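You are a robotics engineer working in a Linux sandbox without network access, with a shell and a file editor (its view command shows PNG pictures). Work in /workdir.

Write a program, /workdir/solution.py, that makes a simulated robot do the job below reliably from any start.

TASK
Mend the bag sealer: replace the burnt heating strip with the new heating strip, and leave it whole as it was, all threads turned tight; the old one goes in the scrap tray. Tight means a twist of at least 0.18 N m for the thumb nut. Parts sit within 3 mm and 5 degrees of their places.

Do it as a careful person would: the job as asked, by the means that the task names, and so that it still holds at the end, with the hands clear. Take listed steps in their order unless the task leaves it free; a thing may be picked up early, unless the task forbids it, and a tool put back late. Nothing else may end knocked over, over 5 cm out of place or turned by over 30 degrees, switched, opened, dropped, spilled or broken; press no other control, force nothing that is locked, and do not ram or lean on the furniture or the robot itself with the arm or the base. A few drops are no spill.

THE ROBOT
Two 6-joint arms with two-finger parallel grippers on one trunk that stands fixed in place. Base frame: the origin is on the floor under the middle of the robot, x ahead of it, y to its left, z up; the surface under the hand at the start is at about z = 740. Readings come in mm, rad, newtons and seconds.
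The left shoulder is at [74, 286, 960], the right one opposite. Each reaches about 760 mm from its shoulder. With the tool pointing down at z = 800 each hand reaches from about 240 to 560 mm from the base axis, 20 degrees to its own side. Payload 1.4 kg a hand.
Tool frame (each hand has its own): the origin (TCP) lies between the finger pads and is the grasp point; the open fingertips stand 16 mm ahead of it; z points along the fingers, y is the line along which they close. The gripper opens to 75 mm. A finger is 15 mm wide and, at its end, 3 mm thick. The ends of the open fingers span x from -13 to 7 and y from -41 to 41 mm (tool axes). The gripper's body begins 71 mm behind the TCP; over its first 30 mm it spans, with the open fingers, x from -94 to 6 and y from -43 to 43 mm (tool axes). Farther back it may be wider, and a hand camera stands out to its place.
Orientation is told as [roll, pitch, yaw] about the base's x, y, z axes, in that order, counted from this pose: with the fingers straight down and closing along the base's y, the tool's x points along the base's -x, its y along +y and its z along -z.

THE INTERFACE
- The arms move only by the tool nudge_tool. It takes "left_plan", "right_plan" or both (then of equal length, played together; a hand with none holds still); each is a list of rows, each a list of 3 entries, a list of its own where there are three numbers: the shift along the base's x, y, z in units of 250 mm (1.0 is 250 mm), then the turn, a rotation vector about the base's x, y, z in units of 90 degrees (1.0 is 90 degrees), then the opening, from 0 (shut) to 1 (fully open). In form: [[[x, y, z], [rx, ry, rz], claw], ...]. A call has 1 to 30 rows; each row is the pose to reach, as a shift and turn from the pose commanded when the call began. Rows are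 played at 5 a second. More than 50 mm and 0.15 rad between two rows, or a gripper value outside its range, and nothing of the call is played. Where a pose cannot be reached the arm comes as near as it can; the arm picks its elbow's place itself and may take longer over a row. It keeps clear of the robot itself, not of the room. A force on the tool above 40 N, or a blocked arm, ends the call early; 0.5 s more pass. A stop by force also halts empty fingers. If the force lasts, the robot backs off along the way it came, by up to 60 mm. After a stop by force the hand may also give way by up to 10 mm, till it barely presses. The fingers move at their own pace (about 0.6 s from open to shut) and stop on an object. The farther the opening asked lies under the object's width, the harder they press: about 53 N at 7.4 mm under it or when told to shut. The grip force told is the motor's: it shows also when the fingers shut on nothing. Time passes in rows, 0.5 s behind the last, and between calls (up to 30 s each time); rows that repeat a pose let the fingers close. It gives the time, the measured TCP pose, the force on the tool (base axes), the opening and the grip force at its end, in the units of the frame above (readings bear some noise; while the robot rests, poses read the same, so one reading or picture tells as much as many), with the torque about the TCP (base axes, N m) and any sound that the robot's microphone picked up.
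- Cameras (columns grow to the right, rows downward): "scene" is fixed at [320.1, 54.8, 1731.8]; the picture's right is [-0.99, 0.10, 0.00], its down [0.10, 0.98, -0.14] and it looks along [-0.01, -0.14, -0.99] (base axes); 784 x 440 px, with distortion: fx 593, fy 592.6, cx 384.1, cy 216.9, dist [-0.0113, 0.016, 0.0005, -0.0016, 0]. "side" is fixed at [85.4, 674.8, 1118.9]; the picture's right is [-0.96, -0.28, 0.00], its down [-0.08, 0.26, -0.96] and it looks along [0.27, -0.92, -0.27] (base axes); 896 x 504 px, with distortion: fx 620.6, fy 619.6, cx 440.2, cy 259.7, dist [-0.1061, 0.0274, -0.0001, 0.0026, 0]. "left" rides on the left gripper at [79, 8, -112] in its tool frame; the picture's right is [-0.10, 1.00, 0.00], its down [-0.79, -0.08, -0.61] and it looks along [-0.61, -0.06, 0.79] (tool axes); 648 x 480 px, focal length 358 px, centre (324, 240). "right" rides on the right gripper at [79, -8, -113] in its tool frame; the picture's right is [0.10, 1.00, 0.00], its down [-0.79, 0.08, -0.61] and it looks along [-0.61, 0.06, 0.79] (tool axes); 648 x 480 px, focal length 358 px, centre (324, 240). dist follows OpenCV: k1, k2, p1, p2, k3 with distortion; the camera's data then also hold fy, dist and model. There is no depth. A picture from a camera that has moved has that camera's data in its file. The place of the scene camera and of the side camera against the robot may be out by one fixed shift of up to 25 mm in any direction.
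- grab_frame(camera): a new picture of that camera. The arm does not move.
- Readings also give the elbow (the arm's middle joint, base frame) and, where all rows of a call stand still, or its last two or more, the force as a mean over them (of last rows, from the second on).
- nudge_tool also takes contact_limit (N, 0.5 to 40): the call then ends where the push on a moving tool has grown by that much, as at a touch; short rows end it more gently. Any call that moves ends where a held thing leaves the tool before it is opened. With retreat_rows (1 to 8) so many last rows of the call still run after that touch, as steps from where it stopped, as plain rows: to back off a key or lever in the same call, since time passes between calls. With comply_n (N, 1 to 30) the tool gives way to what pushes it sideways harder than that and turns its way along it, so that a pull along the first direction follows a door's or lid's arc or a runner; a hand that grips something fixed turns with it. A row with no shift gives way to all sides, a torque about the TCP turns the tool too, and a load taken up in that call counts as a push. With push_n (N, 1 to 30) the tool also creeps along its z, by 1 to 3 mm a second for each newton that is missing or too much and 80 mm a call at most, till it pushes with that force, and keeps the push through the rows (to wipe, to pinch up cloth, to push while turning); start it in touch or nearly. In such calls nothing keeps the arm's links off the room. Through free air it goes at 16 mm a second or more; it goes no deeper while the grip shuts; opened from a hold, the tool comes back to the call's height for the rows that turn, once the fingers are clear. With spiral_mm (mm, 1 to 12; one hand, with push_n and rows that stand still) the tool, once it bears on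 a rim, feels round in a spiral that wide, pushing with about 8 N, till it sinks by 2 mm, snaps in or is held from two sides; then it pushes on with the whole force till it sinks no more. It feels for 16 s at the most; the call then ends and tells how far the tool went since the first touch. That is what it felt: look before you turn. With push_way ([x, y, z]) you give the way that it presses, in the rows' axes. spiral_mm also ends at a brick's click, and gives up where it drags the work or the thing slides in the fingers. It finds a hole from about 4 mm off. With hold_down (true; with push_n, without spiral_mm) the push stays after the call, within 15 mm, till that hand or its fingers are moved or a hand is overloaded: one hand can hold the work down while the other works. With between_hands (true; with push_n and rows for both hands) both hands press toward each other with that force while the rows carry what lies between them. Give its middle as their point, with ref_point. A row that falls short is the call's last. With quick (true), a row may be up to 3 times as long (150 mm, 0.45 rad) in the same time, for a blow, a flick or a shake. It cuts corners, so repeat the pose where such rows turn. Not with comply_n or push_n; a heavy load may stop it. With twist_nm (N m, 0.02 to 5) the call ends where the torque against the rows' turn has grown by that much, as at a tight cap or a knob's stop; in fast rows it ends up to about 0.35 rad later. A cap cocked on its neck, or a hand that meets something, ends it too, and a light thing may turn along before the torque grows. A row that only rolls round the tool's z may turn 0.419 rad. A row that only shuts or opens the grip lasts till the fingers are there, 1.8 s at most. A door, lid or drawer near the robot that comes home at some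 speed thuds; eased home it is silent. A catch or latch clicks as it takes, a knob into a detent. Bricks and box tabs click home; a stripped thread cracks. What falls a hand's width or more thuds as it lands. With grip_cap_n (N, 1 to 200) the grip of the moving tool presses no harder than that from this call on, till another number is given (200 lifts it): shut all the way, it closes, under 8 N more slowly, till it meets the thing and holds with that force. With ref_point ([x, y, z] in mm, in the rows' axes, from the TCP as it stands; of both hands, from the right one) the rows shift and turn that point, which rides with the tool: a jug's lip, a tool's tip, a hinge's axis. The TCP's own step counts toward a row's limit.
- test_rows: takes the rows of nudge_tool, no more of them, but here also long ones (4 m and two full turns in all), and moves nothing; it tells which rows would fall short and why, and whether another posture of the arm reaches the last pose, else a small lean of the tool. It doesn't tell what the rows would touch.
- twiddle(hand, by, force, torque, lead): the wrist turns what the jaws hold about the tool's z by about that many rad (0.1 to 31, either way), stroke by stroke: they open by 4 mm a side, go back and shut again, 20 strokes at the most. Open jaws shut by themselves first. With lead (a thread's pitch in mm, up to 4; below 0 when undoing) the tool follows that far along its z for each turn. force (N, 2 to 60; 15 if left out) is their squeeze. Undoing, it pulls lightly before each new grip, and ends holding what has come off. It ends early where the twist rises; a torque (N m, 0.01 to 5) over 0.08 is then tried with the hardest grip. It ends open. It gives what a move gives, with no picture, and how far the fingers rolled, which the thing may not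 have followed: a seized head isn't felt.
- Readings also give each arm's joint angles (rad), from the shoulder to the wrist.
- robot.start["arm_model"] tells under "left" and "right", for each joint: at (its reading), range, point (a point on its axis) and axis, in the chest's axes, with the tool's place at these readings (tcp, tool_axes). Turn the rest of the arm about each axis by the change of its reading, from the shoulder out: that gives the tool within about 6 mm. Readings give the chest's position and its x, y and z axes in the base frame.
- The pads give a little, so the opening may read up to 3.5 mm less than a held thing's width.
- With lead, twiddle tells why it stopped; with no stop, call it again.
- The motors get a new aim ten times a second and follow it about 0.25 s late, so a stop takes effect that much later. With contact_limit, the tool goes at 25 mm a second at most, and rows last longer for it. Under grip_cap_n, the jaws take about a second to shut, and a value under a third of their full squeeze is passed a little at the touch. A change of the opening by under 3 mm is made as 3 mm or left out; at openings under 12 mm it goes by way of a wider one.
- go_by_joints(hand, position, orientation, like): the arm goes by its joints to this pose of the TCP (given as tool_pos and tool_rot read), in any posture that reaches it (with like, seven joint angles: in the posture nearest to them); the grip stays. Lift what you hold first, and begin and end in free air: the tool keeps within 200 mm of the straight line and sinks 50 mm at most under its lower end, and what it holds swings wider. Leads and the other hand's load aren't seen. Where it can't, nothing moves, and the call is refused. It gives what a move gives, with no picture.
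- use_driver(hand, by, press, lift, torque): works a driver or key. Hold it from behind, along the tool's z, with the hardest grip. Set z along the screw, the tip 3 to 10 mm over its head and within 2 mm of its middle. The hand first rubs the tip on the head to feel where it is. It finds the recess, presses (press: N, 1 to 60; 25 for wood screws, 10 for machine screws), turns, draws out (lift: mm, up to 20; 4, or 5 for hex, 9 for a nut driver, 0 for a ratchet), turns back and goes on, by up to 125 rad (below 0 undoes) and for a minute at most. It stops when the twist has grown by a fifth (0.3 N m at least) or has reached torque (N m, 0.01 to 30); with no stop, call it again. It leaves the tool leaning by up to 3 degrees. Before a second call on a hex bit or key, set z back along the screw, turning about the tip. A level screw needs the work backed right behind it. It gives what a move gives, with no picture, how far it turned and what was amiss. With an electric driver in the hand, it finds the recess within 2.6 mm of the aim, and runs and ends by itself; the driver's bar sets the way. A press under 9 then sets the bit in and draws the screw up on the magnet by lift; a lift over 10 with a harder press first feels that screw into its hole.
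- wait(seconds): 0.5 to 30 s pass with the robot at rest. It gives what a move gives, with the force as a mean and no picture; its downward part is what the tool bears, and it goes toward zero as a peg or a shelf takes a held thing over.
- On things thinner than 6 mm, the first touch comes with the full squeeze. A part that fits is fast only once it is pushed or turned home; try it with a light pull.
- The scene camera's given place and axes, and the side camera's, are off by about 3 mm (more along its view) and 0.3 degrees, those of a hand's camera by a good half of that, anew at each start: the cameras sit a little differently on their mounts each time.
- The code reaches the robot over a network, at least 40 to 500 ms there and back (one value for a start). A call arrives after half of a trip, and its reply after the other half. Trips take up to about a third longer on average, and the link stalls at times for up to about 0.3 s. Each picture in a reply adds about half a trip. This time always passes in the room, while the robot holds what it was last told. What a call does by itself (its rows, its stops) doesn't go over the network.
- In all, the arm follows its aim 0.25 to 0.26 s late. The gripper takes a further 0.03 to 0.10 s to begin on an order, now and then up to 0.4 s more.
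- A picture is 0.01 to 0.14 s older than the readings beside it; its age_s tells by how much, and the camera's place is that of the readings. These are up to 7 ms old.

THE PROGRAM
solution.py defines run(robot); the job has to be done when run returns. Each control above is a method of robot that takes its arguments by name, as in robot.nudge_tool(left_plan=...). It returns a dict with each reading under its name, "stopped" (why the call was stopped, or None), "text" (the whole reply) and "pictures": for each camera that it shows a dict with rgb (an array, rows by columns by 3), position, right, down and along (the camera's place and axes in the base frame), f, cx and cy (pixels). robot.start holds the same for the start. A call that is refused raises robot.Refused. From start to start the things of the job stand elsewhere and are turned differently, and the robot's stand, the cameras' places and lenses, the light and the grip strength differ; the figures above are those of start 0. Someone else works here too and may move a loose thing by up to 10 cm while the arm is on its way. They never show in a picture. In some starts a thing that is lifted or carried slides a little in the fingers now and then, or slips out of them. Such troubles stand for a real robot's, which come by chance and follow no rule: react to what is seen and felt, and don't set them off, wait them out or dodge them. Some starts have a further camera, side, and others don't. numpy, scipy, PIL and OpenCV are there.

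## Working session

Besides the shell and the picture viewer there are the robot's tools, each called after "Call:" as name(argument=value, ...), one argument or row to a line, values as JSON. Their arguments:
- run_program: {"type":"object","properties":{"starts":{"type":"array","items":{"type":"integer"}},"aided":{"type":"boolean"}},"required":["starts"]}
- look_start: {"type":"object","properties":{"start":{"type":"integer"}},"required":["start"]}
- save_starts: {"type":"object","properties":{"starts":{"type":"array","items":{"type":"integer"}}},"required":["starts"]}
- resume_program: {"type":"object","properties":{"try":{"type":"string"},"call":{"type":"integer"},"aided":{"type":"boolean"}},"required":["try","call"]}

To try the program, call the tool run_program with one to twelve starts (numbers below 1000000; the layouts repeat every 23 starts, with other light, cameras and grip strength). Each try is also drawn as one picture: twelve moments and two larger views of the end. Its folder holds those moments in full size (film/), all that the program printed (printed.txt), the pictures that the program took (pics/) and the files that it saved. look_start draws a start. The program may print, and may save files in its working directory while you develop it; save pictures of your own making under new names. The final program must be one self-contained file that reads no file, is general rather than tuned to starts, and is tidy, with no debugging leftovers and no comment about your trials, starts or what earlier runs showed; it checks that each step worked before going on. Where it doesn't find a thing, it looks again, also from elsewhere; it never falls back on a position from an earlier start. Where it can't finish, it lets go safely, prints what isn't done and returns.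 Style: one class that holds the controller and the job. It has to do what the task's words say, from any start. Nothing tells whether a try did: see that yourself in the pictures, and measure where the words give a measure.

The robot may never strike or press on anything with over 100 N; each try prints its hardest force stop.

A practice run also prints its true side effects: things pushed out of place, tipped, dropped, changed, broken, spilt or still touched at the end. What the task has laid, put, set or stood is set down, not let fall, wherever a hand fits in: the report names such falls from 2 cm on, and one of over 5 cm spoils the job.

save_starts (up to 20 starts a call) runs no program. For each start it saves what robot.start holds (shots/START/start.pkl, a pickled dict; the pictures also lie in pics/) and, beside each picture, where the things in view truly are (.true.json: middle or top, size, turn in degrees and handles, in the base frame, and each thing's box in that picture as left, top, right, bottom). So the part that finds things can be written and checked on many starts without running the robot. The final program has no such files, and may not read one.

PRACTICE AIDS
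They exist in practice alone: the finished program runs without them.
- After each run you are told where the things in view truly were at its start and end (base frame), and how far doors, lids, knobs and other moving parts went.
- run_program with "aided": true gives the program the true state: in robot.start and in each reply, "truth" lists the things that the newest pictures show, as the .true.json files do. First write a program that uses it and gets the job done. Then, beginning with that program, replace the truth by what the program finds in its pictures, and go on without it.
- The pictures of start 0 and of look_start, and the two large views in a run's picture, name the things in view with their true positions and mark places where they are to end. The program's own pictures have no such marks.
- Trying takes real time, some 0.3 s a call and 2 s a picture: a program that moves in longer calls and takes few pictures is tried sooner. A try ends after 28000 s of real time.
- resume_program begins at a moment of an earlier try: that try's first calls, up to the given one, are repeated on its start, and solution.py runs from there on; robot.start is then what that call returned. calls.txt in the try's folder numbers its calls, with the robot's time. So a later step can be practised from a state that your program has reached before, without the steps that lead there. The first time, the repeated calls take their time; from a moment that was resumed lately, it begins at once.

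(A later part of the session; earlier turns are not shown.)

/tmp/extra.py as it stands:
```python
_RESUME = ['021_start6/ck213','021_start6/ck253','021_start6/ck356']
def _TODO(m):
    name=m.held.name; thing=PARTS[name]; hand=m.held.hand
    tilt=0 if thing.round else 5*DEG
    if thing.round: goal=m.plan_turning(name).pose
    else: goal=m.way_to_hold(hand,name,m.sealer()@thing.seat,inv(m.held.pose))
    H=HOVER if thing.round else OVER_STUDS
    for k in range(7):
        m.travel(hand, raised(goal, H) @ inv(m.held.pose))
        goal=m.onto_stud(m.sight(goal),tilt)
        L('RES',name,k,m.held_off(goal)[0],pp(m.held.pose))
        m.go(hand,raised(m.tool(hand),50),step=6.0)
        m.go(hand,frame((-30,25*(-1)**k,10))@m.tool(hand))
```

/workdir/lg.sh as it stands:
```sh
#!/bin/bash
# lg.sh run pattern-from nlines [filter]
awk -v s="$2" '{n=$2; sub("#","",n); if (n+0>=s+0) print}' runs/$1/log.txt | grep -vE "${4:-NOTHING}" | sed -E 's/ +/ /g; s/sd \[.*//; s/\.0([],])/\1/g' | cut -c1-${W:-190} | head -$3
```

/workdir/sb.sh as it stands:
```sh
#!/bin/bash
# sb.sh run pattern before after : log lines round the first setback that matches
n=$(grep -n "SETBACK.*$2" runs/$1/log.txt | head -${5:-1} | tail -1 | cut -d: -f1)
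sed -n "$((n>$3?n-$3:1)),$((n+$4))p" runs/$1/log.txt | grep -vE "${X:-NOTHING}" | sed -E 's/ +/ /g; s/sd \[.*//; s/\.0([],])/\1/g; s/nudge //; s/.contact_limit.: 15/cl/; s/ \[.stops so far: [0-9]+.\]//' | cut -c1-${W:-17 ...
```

View /workdir/v/a.png

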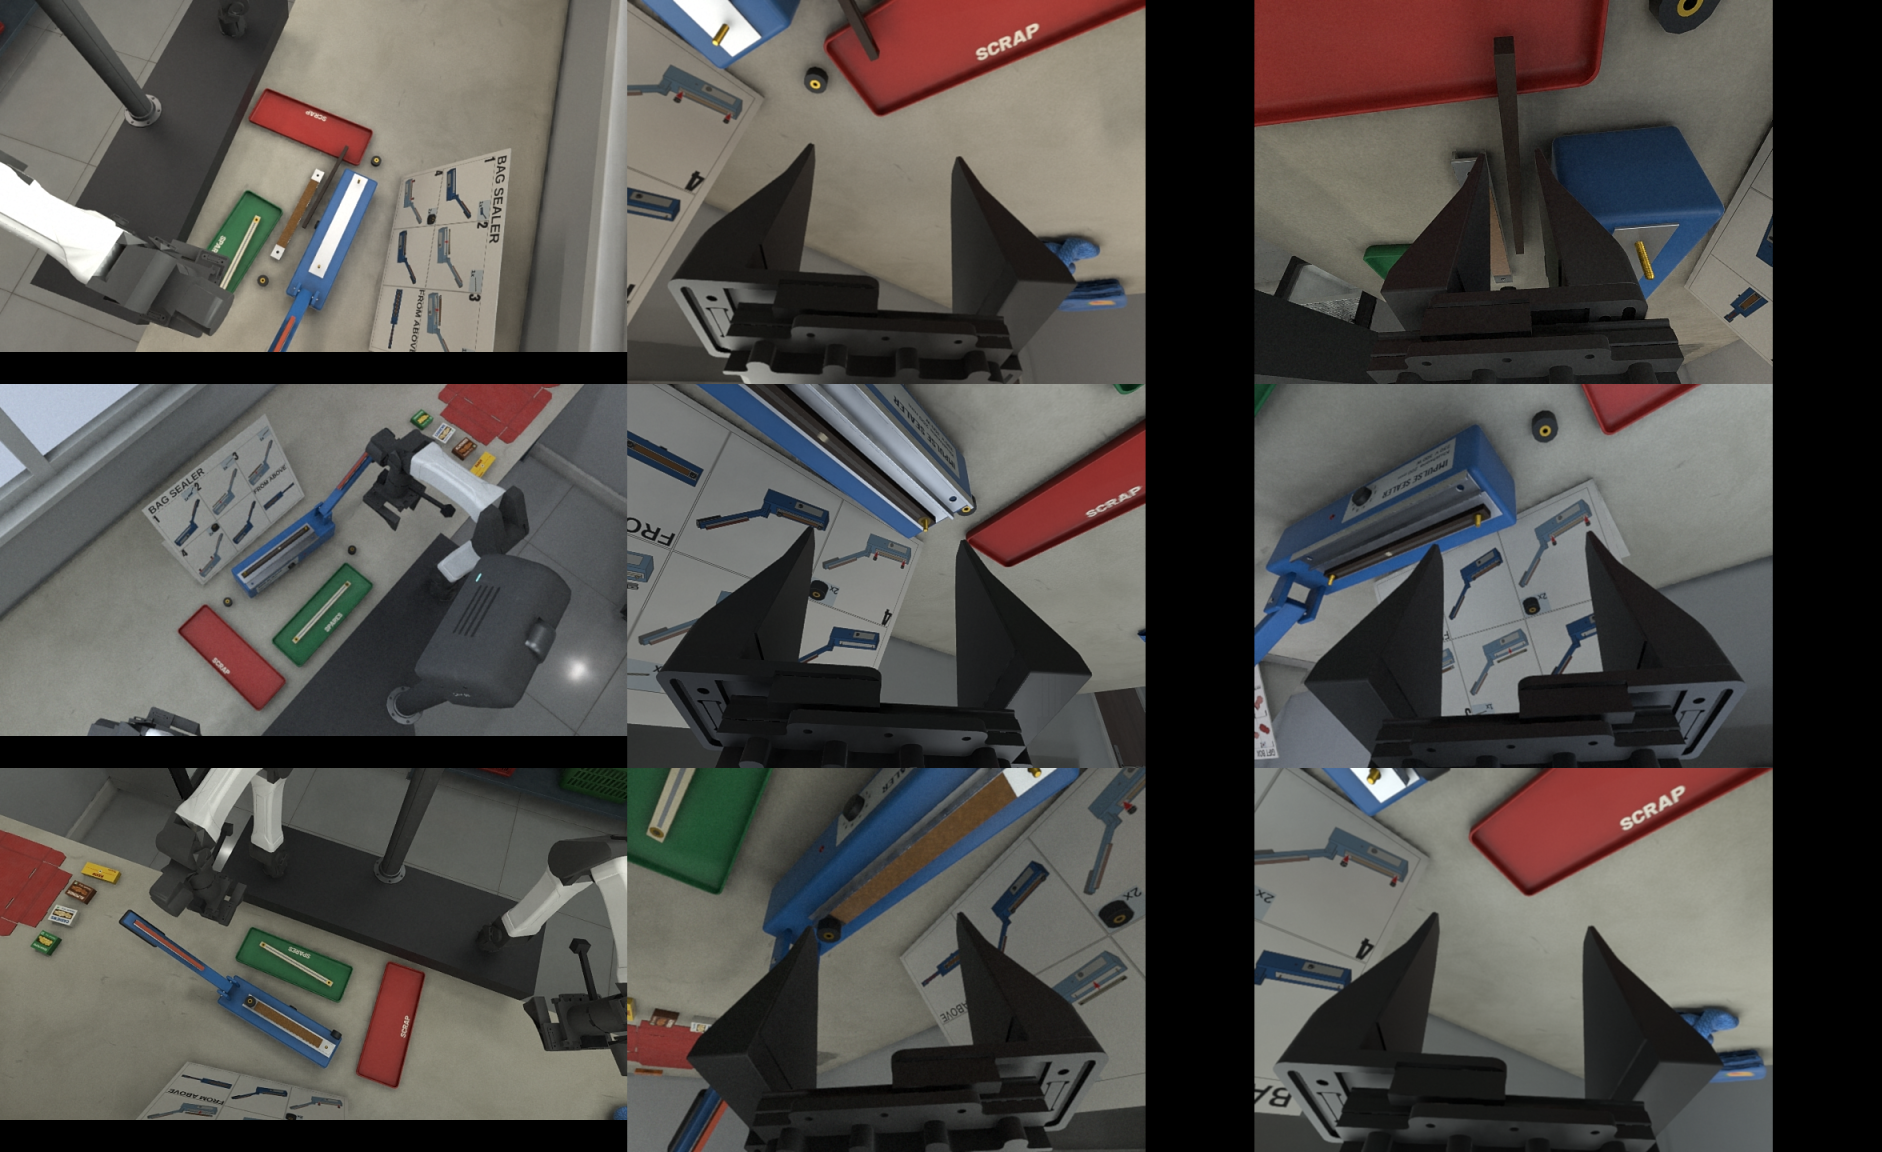

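```bash
cd /workdir && W=215 ./lg.sh 033_start47 69 13 "locate|CHECK|shift|> |spot"; echo ...;  W=215 ./lg.sh 033_start47 226 14 "locate|CHECK|shift|> |spot"; for s in 48 50; do echo; W=190 ./sb.sh 033_start$s "missed the new" 9 0; grep -m2 "STRAY new" runs/033_start$s/log.txt | sed -E 's/ +/ /g' | grep -oE "STRAY[^t]*|\('new[^)]*\)" | tr '\n' ' '; done; grep -h "STRAY \(front\|rear\)" runs/033_*/log.txt | grep -oE "\('thumb[^)]*\)" | tr '\n' ' '
```

```text
 186.0 #70 plan left lean 15.0 -98.1 39.41
 208.4 #77 !! SETBACK unscrew the fingers missed the nut
 252.2 #107 plan left lean 15.0 -98.09 39.42
 276.4 #116 !! SETBACK unscrew the fingers missed the nut
 320.1 #146 plan left lean 15.0 -98.1 39.41
 342.0 #154 !! SETBACK unscrew the fingers missed the nut
 385.1 #184 plan left lean 15.0 -98.1 39.41
 409.2 #194 !! SETBACK unscrew the fingers missed the nut
 452.8 #224 plan left lean 15.0 -98.12 39.39
 485.0 #237 held [-0.9 -0.1 8.4] [-179.3 -14.1 179.5]
 492.8 #242 plan right lean 0.0 -29.68 100.32
 637.5 #286 DROP rear row 17 [ 300. -290. 839.3] [ 0. 0. 77.4]
 643.6 #288 !! SETBACK put DROPPED the rear
...
 485.0 #237 held [-0.9 -0.1 8.4] [-179.3 -14.1 179.5]
 492.8 #242 plan right lean 0.0 -29.68 100.32
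 637.5 #286 DROP rear row 17 [ 300. -290. 839.3] [ 0. 0. 77.4]
 643.6 #288 !! SETBACK put DROPPED the rear
 650.0 #294 STRAY rear [ 305.3 -291.2 754. ] [-0. -0. 0.] truth [('new heating strip', [283, -43, 748], 107, 0), ('strip cover', [474, -45, 823], -98, 0), ('thumb nut', [513, 147, 747], -32, 0), ('thumb nut', [309, 
 650.0 #294 plan right lean 0.0 -29.8 100.2
 668.6 #302 held [-2.4 0.1 6.7] [179.7 -14.3 179.7]
 690.9 #313 DROP cover row 5 [468.5 -49.1 852.5] [ 0. -0. 81.9]
 694.3 #315 !! SETBACK lift DROPPED the cover
 700.9 #321 STRAY cover [471.5 -46.8 836.9] [-0. -0. 82.4] truth [('new heating strip', [283, -43, 748], 107, 0), ('strip cover', [473, -46, 823], -98, 0), ('thumb nut', [513, 147, 747], -32, 0), ('thumb nut', [296,
 731.6 #332 held [-63.7 -0.3 8.2] [-179.1 -1.2 -179.7]
 766.7 #350 held [-64.8 0.1 34.7] [179.5 -20.4 179.9]
 793.0 #364 held [-64.5 -0.2 7.9] [-179.8 0. -179.7]
 796.8 #367 held [-64.5 -0.2 7.7] [-179.7 0.1 -179.7]

 507.8 #211 r n17 d[ 215.3 203.3 -127.5] r[-0.7 1.9 91.4] -> [453.3, -138.7, 866] F[-0.1, -1.1, 0.8] M[0.02, -0.04, -0.01] w37.0 0N 
 507.8 #212 locate 70 new_strip_model span 8 share 0.47 chg [ 8.12 -1.35 -3.79 -2.25 0.42 0.1 ] 
 507.8 #212 locate 71 new_strip_model span 30 share 0.84 chg [28.17 -1.45 -1.72 -2.16 1.58 0.19] 
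 511.4 #213 r n2 d[ 2.3 28.9 -7.3] r[0. 0.2 0.8] -> [454.8, -110.6, 856.2] F[0.5, 0.2, 0.6] M[-0.03, -0.01, 0.06] w37.0 0N 
 511.4 #214 locate 72 new_strip_model span 8 share 0.86 chg [-1.27 -0.02 4.45 -4.29 1.56 0. ] 
 512.8 #215 r n2 d[ 0.6 -0.8 -8.5] r[ 0. 0.2 -0.5] -> [455.9, -109.7, 849.5] F[0.1, 0, -0.2] M[0, 0.01, -0.01] w37.0 0N 
 514.5 #216 r n5 d[ -0.2 -0.7 -14.4] r[-0. -0.3 -0.2] {cl} -> [456.9, -110, 836.5] F[0, 0.5, 0.8] M[0, -0.01, 0] w37.0 0N 
 515.5 #217 r n2 d[-0. -0. -1.8] r[ 0. -0. 0.] {cl} -> [456.9, -109.7, 834.2] F[-0.3, 1.2, 0.5] M[-0.01, -0.03, 0.03] w37.0 0N 
 516.9 #218 r n3 d[-0. 0. 0.] r[-0. -0. -0.] -> [455.9, -110.2, 834.1] F[0.3, 0.5, 0.4] M[-0.02, 0.02, -0.13] w33.9 51N 
 516.9 #218 !! SETBACK park the fingers missed the new strip
STRAY new [453.4 -77.8 824.2] [-0. -0. 92.]  ('new heating strip', [449.0, -51.0, 821.0], -88.0, 0) STRAY new [451.6 -28.8 824.1] [ 0. 0. 91.9]  ('new heating strip', [449.0, -51.0, 821.0], -88.0, 0) 
 491.9 #216 spot right [255. -50. 753.] [ 0. 0. 97.2] cpu 1.02
 491.9 #216 > approach new
 508.5 #217 r n16 d[ 190.3 258.8 -133.3] r[-0.2 -1.2 82.2] -> [433, -76.7, 862] F[-0.2, -0.4, 1] M[0.02, 0, 0] w36.8 0N 
 508.5 #218 locate 71 new_strip_model span 8 share 0.84 chg [-8. -5.73 1.06 3.97 2.65 -0.32] 
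 509.8 #219 r n2 d[ 5.9 -7.2 -2.7] r[-2.5 0.5 0.3] -> [438.3, -81.9, 858.2] F[0.9, 1.4, 0.3] M[0.01, -0.02, 0.02] w36.8 0N 
 509.8 #220 locate 72 new_strip_model span 8 share 0.81 chg [-1.11 -0.64 0.87 2.1 1.18 0.09] 
 511.3 #221 r n3 d[ 0.7 -2. -13.2] r[-1.4 0.2 -0.3] -> [437.6, -84.5, 847] F[-0.1, -0.7, -0.4] M[0.03, -0.01, 0] w36.8 0N 
 512.9 #222 r n5 d[ 0.9 -0.2 -14.8] r[-0.1 0.1 0.1] {cl} -> [438.4, -84.3, 831.9] F[-1, 0.2, -0.4] M[0, 0.02, 0.01] w36.8 0N 
 514.3 #223 r n3 d[ 0. -0. -0.] r[-0. -0. -0.] -> [439.1, -84.7, 831] F[1.6, 1, 1.3] M[-0.03, 0.18, -0.03] w33.8 51N 
 514.3 #223 !! SETBACK park the fingers missed the new strip
STRAY new [442.6 -13.1 824. ] [-0. 0. 82.4]  ('new heating strip', [449.0, -20.0, 821.0], 82.0, 0) STRAY new [442.6 -13.3 824. ] [-0. 0. 82.5]  ('new heating strip', [449.0, -20.0, 821.0], 82.0, 0) ('thumb nut', [530.0, 140.0, 747.0], -112.0, 0) ('thumb nut', [482.0, -142.0, 836.0], -90.0, 0) ('thumb nut', [513.0, 147.0, 747.0], -32.0, 0) ('thumb nut', [309.0, -287.0, 747.0], -85.0, 0) ('thumb nut', [488.0, 62.0, 836.0], -66.0, 0) ('thumb nut', [327.0, -270.0, 747.0], -139.0, 0) ('thumb nut', [369.0, 133.0, 747.0], 153.0, 0) ('thumb nut', [370.0, -66.0, 747.0], -64.0, 0) ('thumb nut', [446.0, 92.0, 836.0], -150.0, 0) ('thumb nut', [349.0, -161.0, 747.0], -52.0, 0) 
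```

```bash
cd /workdir && cat build.sh && wc -l src/*.py && cat src/a_vision.py
```

```text
#!/bin/bash
# build.sh [final | extra.py]
cd /workdir
cat src/a_vision.py src/b_arm.py src/c_job.py src/d_run.py > solution.py
if [ "$1" != final ]; then cat src/z_dev.py $1 >> solution.py; fi
python -m py_compile solution.py
  405 src/a_vision.py
   86 src/b_arm.py
  904 src/c_job.py
   86 src/d_run.py
   97 src/z_dev.py
 1578 total
"""Replace the heating strip of an impulse bag sealer with two soft arms.

Poses are 4 x 4 matrices in the base frame, in mm. A part's own frame lies in the
middle of its top face, x along the part; the sealer's lies on its rail, x away from
the hinge.
"""
from contextlib import suppress
from functools import partial
from itertools import chain, product
from types import SimpleNamespace

import cv2
import numpy as np
from scipy.spatial.transform import Rotation

DEG = np.pi / 180
UP = np.array([0.0, 0.0, 1.0])

# Sizes of the things.
TABLE = 740.0
RAIL = 77.0                  # the sealer's rail over the table
STUD_X, STUD_TOP = 108.0, 22.0
PITCH, THREAD = 0.8, 5.2     # a nut comes off its thread this high over its seat

# Weights of red, green, blue and the brightest of them that are higher inside an edge than outside it.
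METAL, BLUE, BRASS, BROWN = (1, 0, -0.5, 0), (-1, 0, 1, 0), (0.5, 0.5, -1, 0), (1, 0, -1, 0)
CREAM, RIBBON, EYELET, DARK = (1, 0.3, -1, 0), (-1, -0.3, 1, 0), (0, 0, -1, 0), (0, 0, 0, -1)


# ---------------------------------------------------------------- geometry

def turn(vector):
    return cv2.Rodrigues(np.array(vector, float))[0]


def turn_of(matrix):
    return Rotation.from_matrix(matrix).as_rotvec()


def frame(point=(0, 0, 0), axes=None):
    pose = np.eye(4)
    pose[:3, 3] = point
    if axes is not None:
        pose[:3, :3] = axes
    return pose


def flat(point, yaw):
    return frame(point, turn([0, 0, yaw]))


def inv(pose):
    return frame(-pose[:3, :3].T @ pose[:3, 3], pose[:3, :3].T)


def at(pose, points):
    return np.asarray(points, float) @ pose[:3, :3].T + pose[:3, 3]


def twist(pose):
    return np.r_[pose[:3, 3], turn_of(pose[:3, :3])]


def yaw_of(pose):
    return np.arctan2(pose[1, 0], pose[0, 0])


def level(pose, about):
    """The level pose that agrees with a slightly tilted one at a point of its own."""
    return flat(at(pose, about), yaw_of(pose)) @ frame(np.negative(about))


def wrap(angle):
    return (angle + np.pi) % (2 * np.pi) - np.pi


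def ramp(value, low, high):
    return np.clip((value - low) / (high - low), 0, 1).astype(np.float32)


def box(xs, ys, zs):
    return np.array([(x, y, z) for x in xs for y in ys for z in zs], float)


def drum(x, radius, zs):
    return np.array([(x + radius * np.cos(a), radius * np.sin(a), z)
                     for a in np.arange(12) * 30 * DEG for z in zs])


# ---------------------------------------------------------------- pictures

def make_view(picture):
    """A picture with its colour cast and brightness evened out, and its camera."""
    rgb = np.asarray(picture["rgb"], np.float32)
    some = rgb[::4, ::4].reshape(-1, 3)
    some = some[(np.ptp(some, axis=1) < 0.25 * some.max(1)) & (some.max(1) < 245)]
    grey = np.median(some[some.sum(1) >= np.median(some.sum(1))], axis=0)
    rgb = cv2.GaussianBlur(rgb * (160 / grey).astype(np.float32), (0, 0), 0.7)
    axes = np.column_stack([picture["right"], picture["down"], picture["along"]])
    return SimpleNamespace(
        rgb=rgb, tones=np.dstack([rgb, rgb.max(-1)]),
        pose=frame(picture["position"], Rotation.from_matrix(axes).as_matrix()),
        focal=np.array([picture["f"], picture.get("fy", picture["f"])]),
        centre=np.array([picture["cx"], picture["cy"]]) - 0.5,
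        dist=picture.get("dist"), blind=np.pad(np.zeros(np.subtract(rgb.shape[:2], 12), np.uint8), 6, constant_values=1))


def project(view, points):
    local = at(inv(view.pose), points)
    xy = local[..., :2] / np.maximum(local[..., 2:], 1.0)
    if view.dist is not None:
        k1, k2, p1, p2, k3 = view.dist
        xy = np.clip(xy, -1.3, 1.3)
        x, y, r2 = xy[..., 0], xy[..., 1], (xy ** 2).sum(-1)
        gain = 1 + k1 * r2 + k2 * r2 ** 2 + k3 * r2 ** 3
        xy = np.stack([x * gain + 2 * p1 * x * y + p2 * (r2 + 2 * x * x),
                       y * gain + 2 * p2 * x * y + p1 * (r2 + 2 * y * y)], -1)
    return view.centre + view.focal * xy


def sample(image, pixels, outside=0, how=cv2.INTER_LINEAR):
    pixels = np.clip(pixels, -99, 9999).astype(np.float32)
    return cv2.remap(image, pixels[..., 0], pixels[..., 1], how, borderValue=(outside,) * 4)


def covered(mask, pixels, outside=True):
    return sample(mask, pixels, int(outside), cv2.INTER_NEAREST) > 0


def shade(view, hulls, margin=2):
    """The pixels that the given convex bodies cover."""
    mask = np.zeros_like(view.blind)
    for points in hulls:
        corners = np.clip(project(view, points), -9999, 9999).round().astype(np.int32)
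        cv2.fillConvexPoly(mask, cv2.convexHull(corners), 1)
    return cv2.dilate(mask, np.ones((2 * margin + 1,) * 2, np.uint8))


def finger_hulls(width):
    """Points around each finger and the gripper's body, in the tool frame."""
    finger = np.array([(7, 0, 16), (-3, 0, 16), (7, 3, 16), (-3, 3, 16), (-55, 0, -32), (-55, 14, -32),
                       (7, 0, -60), (7, 38, -58), (7, 30, -36), (-60, 0, -60), (-60, 38, -58)], float)
    finger[:, 1] += width / 2
    return [finger, finger * (1, -1, 1), box((-94, 8), (-62, 62), (-90, -60))]


def colours(rgb):
    """How much each pixel looks like each material, from 0 to 1."""
    r, g, b = np.moveaxis(rgb, -1, 0)
    red, yellow, light = (r - g) / (r + 10), (g - b) / (g + 10), (r + g + b) / 3
    grey = ramp(np.ptp(rgb, axis=-1) / (light + 25), 0.34, 0.22)
    return dict(
        blue=ramp((b - r) / (b + 10), 0.22, 0.42) * ramp(b - g, 0, 10),
        red=ramp(red, 0.36, 0.48),
        green=ramp((g - r) / (g + 10), 0.2, 0.35) * ramp(g - b, 0, 10),
        brown=ramp(red, 0.08, 0.16) * ramp(red, 0.48, 0.4) * ramp(yellow, 0.08, 0.18),
        brass=ramp(yellow, 0.1, 0.3) * ramp(red, 0.3, 0.22) * ramp(red, -0.08, 0.0),
        cream=ramp(light / (cv2.blur(light, (11, 11)) + 1), 1.0, 1.2) * ramp(light, 100, 130) * grey,
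        dark=ramp(light, 125, 90) * grey,
        table=ramp(light, 80, 110) * grey)


def top_view(view, height, middle, half, cell):
    """The level plane at that height seen from above: places, colours, and what is seen."""
    xs, ys = (m + np.arange(-h, h + 1e-6, cell) for m, h in zip(middle, np.broadcast_to(half, 2)))
    places = np.stack([*np.meshgrid(xs, ys, indexing="ij"), np.full((len(xs), len(ys)), height)], -1)
    pixels = project(view, places)
    return places, colours(sample(view.rgb, pixels)), ~covered(view.blind, pixels)


def distinct(tried, about, apart):
    """Of many (score, pose), the best three poses that don't lie together."""
    best = []
    for _, pose in sorted(tried, key=lambda entry: -entry[0]):
        if len(best) < 3 and all(np.linalg.norm(at(pose, about) - at(other, about)) > apart for other in best):
            best.append(pose)
    return best


def search(view, pattern, height, middle, half, yaws):
    """The few places where a flat pattern fits well, the best one first."""
    cell, size = pattern.cell, pattern.size // pattern.cell * pattern.cell
    places, maps, seen = top_view(view, height, middle[:2], np.add(half, size), cell)
    seen = seen.astype(np.float32)
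    u, v = np.meshgrid(*[np.arange(-size, size + 1e-6, cell)] * 2, indexing="ij")
    tried = []
    for yaw in yaws:
        x, y = u * np.cos(yaw) + v * np.sin(yaw), v * np.cos(yaw) - u * np.sin(yaw)
        score = 0
        for name, weight, zone in pattern.zones:
            inside = zone(x, y).astype(np.float32)
            there, shown = (cv2.matchTemplate(image, inside / inside.sum(), cv2.TM_CCORR) for image in (maps[name] * seen, seen))
            score = score + weight * (there + 0.1 * (weight < 0)) / (shown + 0.1) * 1.1
        for _ in range(3):
            i, j = np.unravel_index(score.argmax(), score.shape)
            tried.append((score[i, j], flat(places[i + len(u) // 2, j + len(u) // 2], yaw)))
            score[max(i - 15, 0):i + 15, max(j - 15, 0):j + 15] = -1
    return distinct([entry for entry in tried if entry[0] > 0.3], (0, 0, 0), 20)


def patch(a, b, x0=0):
    return lambda x, y: (abs(x - x0) <= a) & (abs(y) <= b)


def disc(radius):
    return lambda x, y: np.hypot(x, y) <= radius


def border(inner, outer):
    return lambda x, y: outer(x, y) & ~inner(x, y)


def slab(colour, a, b, rim, cell):
    """The pattern of a rectangle of one colour. A pattern's zones are (colour, weight, which x, y)."""
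    return SimpleNamespace(cell=cell, size=np.hypot(a, b) + 2 * rim, zones=[
        (colour, 1, patch(a, b)), (colour, -0.7, border(patch(a, b + cell), patch(a, b + rim))),
        (colour, -0.3, border(patch(a + cell, b), patch(a + 2 * rim, b)))])


PATTERNS = dict(
    sealer=SimpleNamespace(cell=4, size=190, zones=[
        ("blue", 0.7, border(patch(140, 17), patch(130, 32))), ("blue", 0.3, patch(28, 25, -157)),
        ("blue", -0.7, patch(126, 15)), ("blue", -0.3, patch(12, 40, 152))]),
    spares=slab("green", 160, 55, 16, 4), scrap=slab("red", 160, 55, 16, 4),
    new=slab("cream", 118, 6, 12, 2.5), old=slab("dark", 118, 6, 12, 2.5), cover=slab("brown", 92, 11, 12, 3),
    nut=SimpleNamespace(cell=1.5, size=30, zones=[
        ("dark", 0.7, border(disc(7), disc(12))), ("brass", 0.3, disc(5)), ("dark", -0.8, border(disc(19), disc(28)))]))


# ---------------------------------------------------------------- models of edges
#
# An edge sample is (point, tangent, colour, radius of a rounded edge). Seen from the camera, the
# inside lies on the left of the tangent. A model takes the camera's place in the thing's frame
# and lists (edge samples, convex bodies that may hide them).

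def line(start, end, colour, step=3.0, radius=0.0):
    start, end = np.array(start, float), np.array(end, float)
    length = np.linalg.norm(end - start)
    count = max(2, int(length / step))
    return np.array([[*start + (end - start) * (i + 0.5) / count, *(end - start) / length, *colour, radius]
                     for i in range(count)])


def outline(a, b, z, colour):
    return np.vstack([line((1 - a, -b, z), (a - 1, -b, z), colour), line((a, 0.7 - b, z), (a, b - 0.7, z), colour, 1.3),
                      line((a - 1, b, z), (1 - a, b, z), colour), line((-a, b - 0.7, z), (-a, 0.7 - b, z), colour, 1.3)])


def ring(x, z, radius, colour, count=24):
    return np.array([[x + radius * np.cos(a), radius * np.sin(a), z, -np.sin(a), np.cos(a), 0, *colour, 0]
                     for a in np.arange(count) * 2 * np.pi / count])


def silhouette(edges, eye, depth):
    """The edges of a top face, with those whose wall the camera sees moved to the wall's foot."""
    edges = edges.copy()
    edges[np.cross(edges[:, 3:6], eye - edges[:, :3])[:, 2] < 0, 2] -= depth
    return edges


def nut_model(eye):
    return [(np.vstack([ring(0, 0.4, 5.3, BRASS), ring(0, 0.4, 2.6, DARK, 12),
                        silhouette(ring(0, 0, 12.7, DARK, 36), eye, 14)]), [])]


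def new_strip_model(eye):
    return [(np.vstack([outline(118, 7.04, 0, CREAM), outline(100, 1.85, 0.1, RIBBON),
                        *[ring(x, 0.1, 6.1, EYELET) for x in (-STUD_X, STUD_X)]]), [])]


def old_strip_model(eye):
    return [(np.vstack([silhouette(outline(118, 7, 0, DARK), eye, 9),
                        *[ring(x, 0.1, 6, BRASS) for x in (-STUD_X, STUD_X)]]), [])]


def cover_model(eye):
    return [(outline(92.7, 11.56, 0.3, BROWN), [])]


def sealer_model(bar, nuts, untouched):
    """bar: the part that lies uppermost on the rail, if any; nuts: the top of each end's nut, or None.

    The cover has play on its studs, so its edges count only while it is untouched.
    """
    def model(eye):
        hiding = [drum(end * STUD_X, 13.5, (top - 14, top)) if top else drum(end * STUD_X, 3, (0, STUD_TOP))
                  for end, top in nuts.items()]
        groups = [(outline(92.7, 11.56, 12.3, BROWN), hiding)] if bar == "cover" and untouched else []
        foot = {None: 0, "cover": 12}.get(bar, 9)
        for end, top in nuts.items():
            low, high = (end * STUD_X, 0, foot + 1.5), (end * STUD_X, 0, STUD_TOP - 1)
            groups.append((ring(end * STUD_X, top + 0.4, 5.3, BRASS) if top else
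                           np.vstack([line(low, high, BRASS, 1.2, 2.35), line(high, low, BRASS, 1.2, 2.35)]), []))
        if bar:
            hiding = hiding + [box((-123, 123), (-12.5, 12.5) if bar == "cover" else (-7.5, 7.5), (1, foot))]
        rims = [line((-150 if side < 0 else 120, 36.5 * side, -8), (120 if side < 0 else -150, 36.5 * side, -8), BLUE, 5, 6)
                for side in (-1, 1) if eye[1] * side < 42]
        if eye[0] < 130:
            rims.append(line((126, -32, -8), (126, 32, -8), BLUE, 4, 6))
        return groups + [(outline(126, 17, 0, METAL), hiding),
                         (np.vstack(rims), hiding + [box((-195, -150), (-30, 30), (0, 50))])]
    return model


def finger_model(width):
    y = width / 2
    sides = [((-4, y, 15), (-18.4, y, -1), 1.2), ((7, y + 5.2, -1), (7, y + 2.6, 13), 1.2),
             ((7, y + 2.2, 13.9), (7, y + 0.4, 13.9), 0.4)]
    edges = [line(*np.multiply((start, end), (1, side, 1))[::side], DARK, step)
             for start, end, step in sides for side in (1, -1)]
    return lambda eye: [(np.vstack(edges), [])]


# ---------------------------------------------------------------- fitting a model to a picture

def lay_out(view, model, pose):
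    """A model's edge samples in the picture: pixels, outward normals and which ones can be seen."""
    groups = model(at(inv(pose), view.pose[:3, 3]))
    edges = np.vstack([group for group, _ in groups])
    points = at(pose, edges[:, :3])
    pixels = project(view, points)
    along = project(view, points + 0.5 * edges[:, 3:6] @ pose[:3, :3].T) - pixels
    normal = along[:, ::-1] * (-1, 1) / (np.linalg.norm(along, axis=1, keepdims=True) + 1e-9)
    bulge = normal * edges[:, 10:] * view.focal[0] / np.maximum(at(inv(view.pose), points)[:, 2:], 1.0)
    pixels, first, free = pixels + bulge, 0, []
    for group, hulls in groups:
        mask = shade(view, [at(pose, hull) for hull in hulls])
        free.append(~covered(mask, pixels[None, first:first + len(group)], False)[0])
        first += len(group)
    return SimpleNamespace(points=edges[:, :3], colours=edges[:, 6:10], pixels=pixels, normal=normal, bulge=bulge,
                           free=np.concatenate(free), ends=abs(edges[:, 3]) < 0.9)


def balance(found, shown, ends):
    """The share of the visible edges that were found, the long ones and the ends counting alike."""
    return sum((found * shown * kind).sum(-1) / ((shown * kind).sum(-1) + 3) for kind in (ends, ~ends)) / 2


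def hunt(view, model, guess, span, swing, about):
    """The best few places of a model on a grid of shifts and turns in its own plane."""
    edges = lay_out(view, model, guess)
    step = max(1.2, np.linalg.norm(at(guess, about) - view.pose[:3, 3]) / view.focal[0] * 3, span / 20)
    shifts = np.arange(-(span // step), span // step + 1) * step
    grid = np.array([(x, y, 0) for x in shifts for y in shifts])
    soft = cv2.GaussianBlur(view.tones, (0, 0), 1.3)
    slopes = [cv2.Sobel(soft, cv2.CV_32F, *order, scale=1 / 8) for order in ((1, 0), (0, 1))]
    tried = []
    for yaw in np.arange(-swing, swing + 0.1, 1.0) * DEG:
        pose = guess @ frame(about, turn([0, 0, yaw])) @ frame(-about)
        pixels = project(view, at(pose, edges.points + grid[:, None])) + edges.bulge
        fall = -sum((sample(slope, pixels) * edges.colours).sum(-1) * edges.normal[:, k] for k, slope in enumerate(slopes))
        scores = balance(ramp(fall, 1, 6), edges.free & ~covered(view.blind, pixels), edges.ends)
        tried += [(scores[i], pose @ frame(grid[i])) for i in np.argsort(-scores)[:12]]
    return distinct(tried, about, 3)


def find_edges(view, edges, reach):
    """How far along its normal each sample's edge lies in the picture, and how sharp it is."""
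    steps = np.arange(-reach - 1.5, reach + 1.6, 0.5)
    across = edges.pixels[:, None] + edges.normal[:, None] * steps[:, None]
    along = edges.normal[:, None, ::-1] * (1, -1)
    profile = sum(sample(view.tones, across + k * along, how=cv2.INTER_CUBIC) for k in (-1, 0, 1)) / 3
    value = (profile * edges.colours[:, None]).sum(-1)
    fall, steps = value[:, :-2] - value[:, 2:], steps[1:-1]
    peak = 1 + np.argmax((fall * np.exp(-0.3 * (steps / reach) ** 2))[:, 1:-1], axis=1)
    before, top, after = (fall[np.arange(len(peak)), peak + k] for k in (-1, 0, 1))
    offset = steps[peak] + 0.25 * np.clip((before - after) / np.minimum(before - 2 * top + after, -1e-6), -2, 2)
    return offset, np.where(top >= np.maximum(before, after) - 0.3, top, 0)


def fit(view, model, guess, spread, about, start, reaches=(6, 4, 3, 2, 2)):
    """Move a model from start till its edges lie on the picture's, held to guess as spread says."""
    def moved(change):
        return guess @ frame(about + change[:3], turn(change[3:])) @ frame(-about)

    def across(change):
        return (project(view, at(moved(change), edges.points)) * edges.normal).sum(1)

    spread = np.array(spread) * (1, 1, 1, DEG, DEG, DEG)
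    change = twist(frame(-about) @ inv(guess) @ start @ frame(about))
    for reach in reaches:
        edges = lay_out(view, model, moved(change))
        offset, sharp = find_edges(view, edges, reach)
        shown = edges.free & ~covered(view.blind, edges.pixels[None])[0]
        now = across(change)
        slopes = np.column_stack([(across(change + 1e-4 * e) - now) / 1e-4 for e in np.eye(6)])
        for softness in (0.6, 0.3, 0.2, 0.2):
            miss = across(change) - now - offset
            weight = shown * ramp(sharp, 3, 10) / (1 + (miss / (softness * reach)) ** 2) ** 2 / (0.3 * reach) ** 2
            stiffness = slopes.T @ (slopes * weight[:, None]) + np.diag(spread ** -2)
            change = change - np.linalg.solve(stiffness, slopes.T @ (weight * miss) + change / spread ** 2)
    good = shown & (sharp > 4) & (abs(miss) < 0.9)
    return SimpleNamespace(pose=moved(change), share=balance(good, shown, edges.ends), doubt=np.linalg.inv(stiffness),
                           pixels=edges.pixels, good=good, shown=shown, miss=miss, sharp=sharp, change=change)


def locate(view, model, guess, spread, about=(0, 0, 0), span=0, swing=0):
    """Find a model near a guess.

    spread: how far the guess may be off along and about its own axes (mm and degrees, turning
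    about the given point); span and swing: how far to search for it in its plane.
    """
    about = np.array(about, float)
    starts = [guess] + (hunt(view, model, guess, span, swing, about) if span else [])
    return max((fit(view, model, guess, spread, about, start) for start in starts), key=lambda found: found.share)
```

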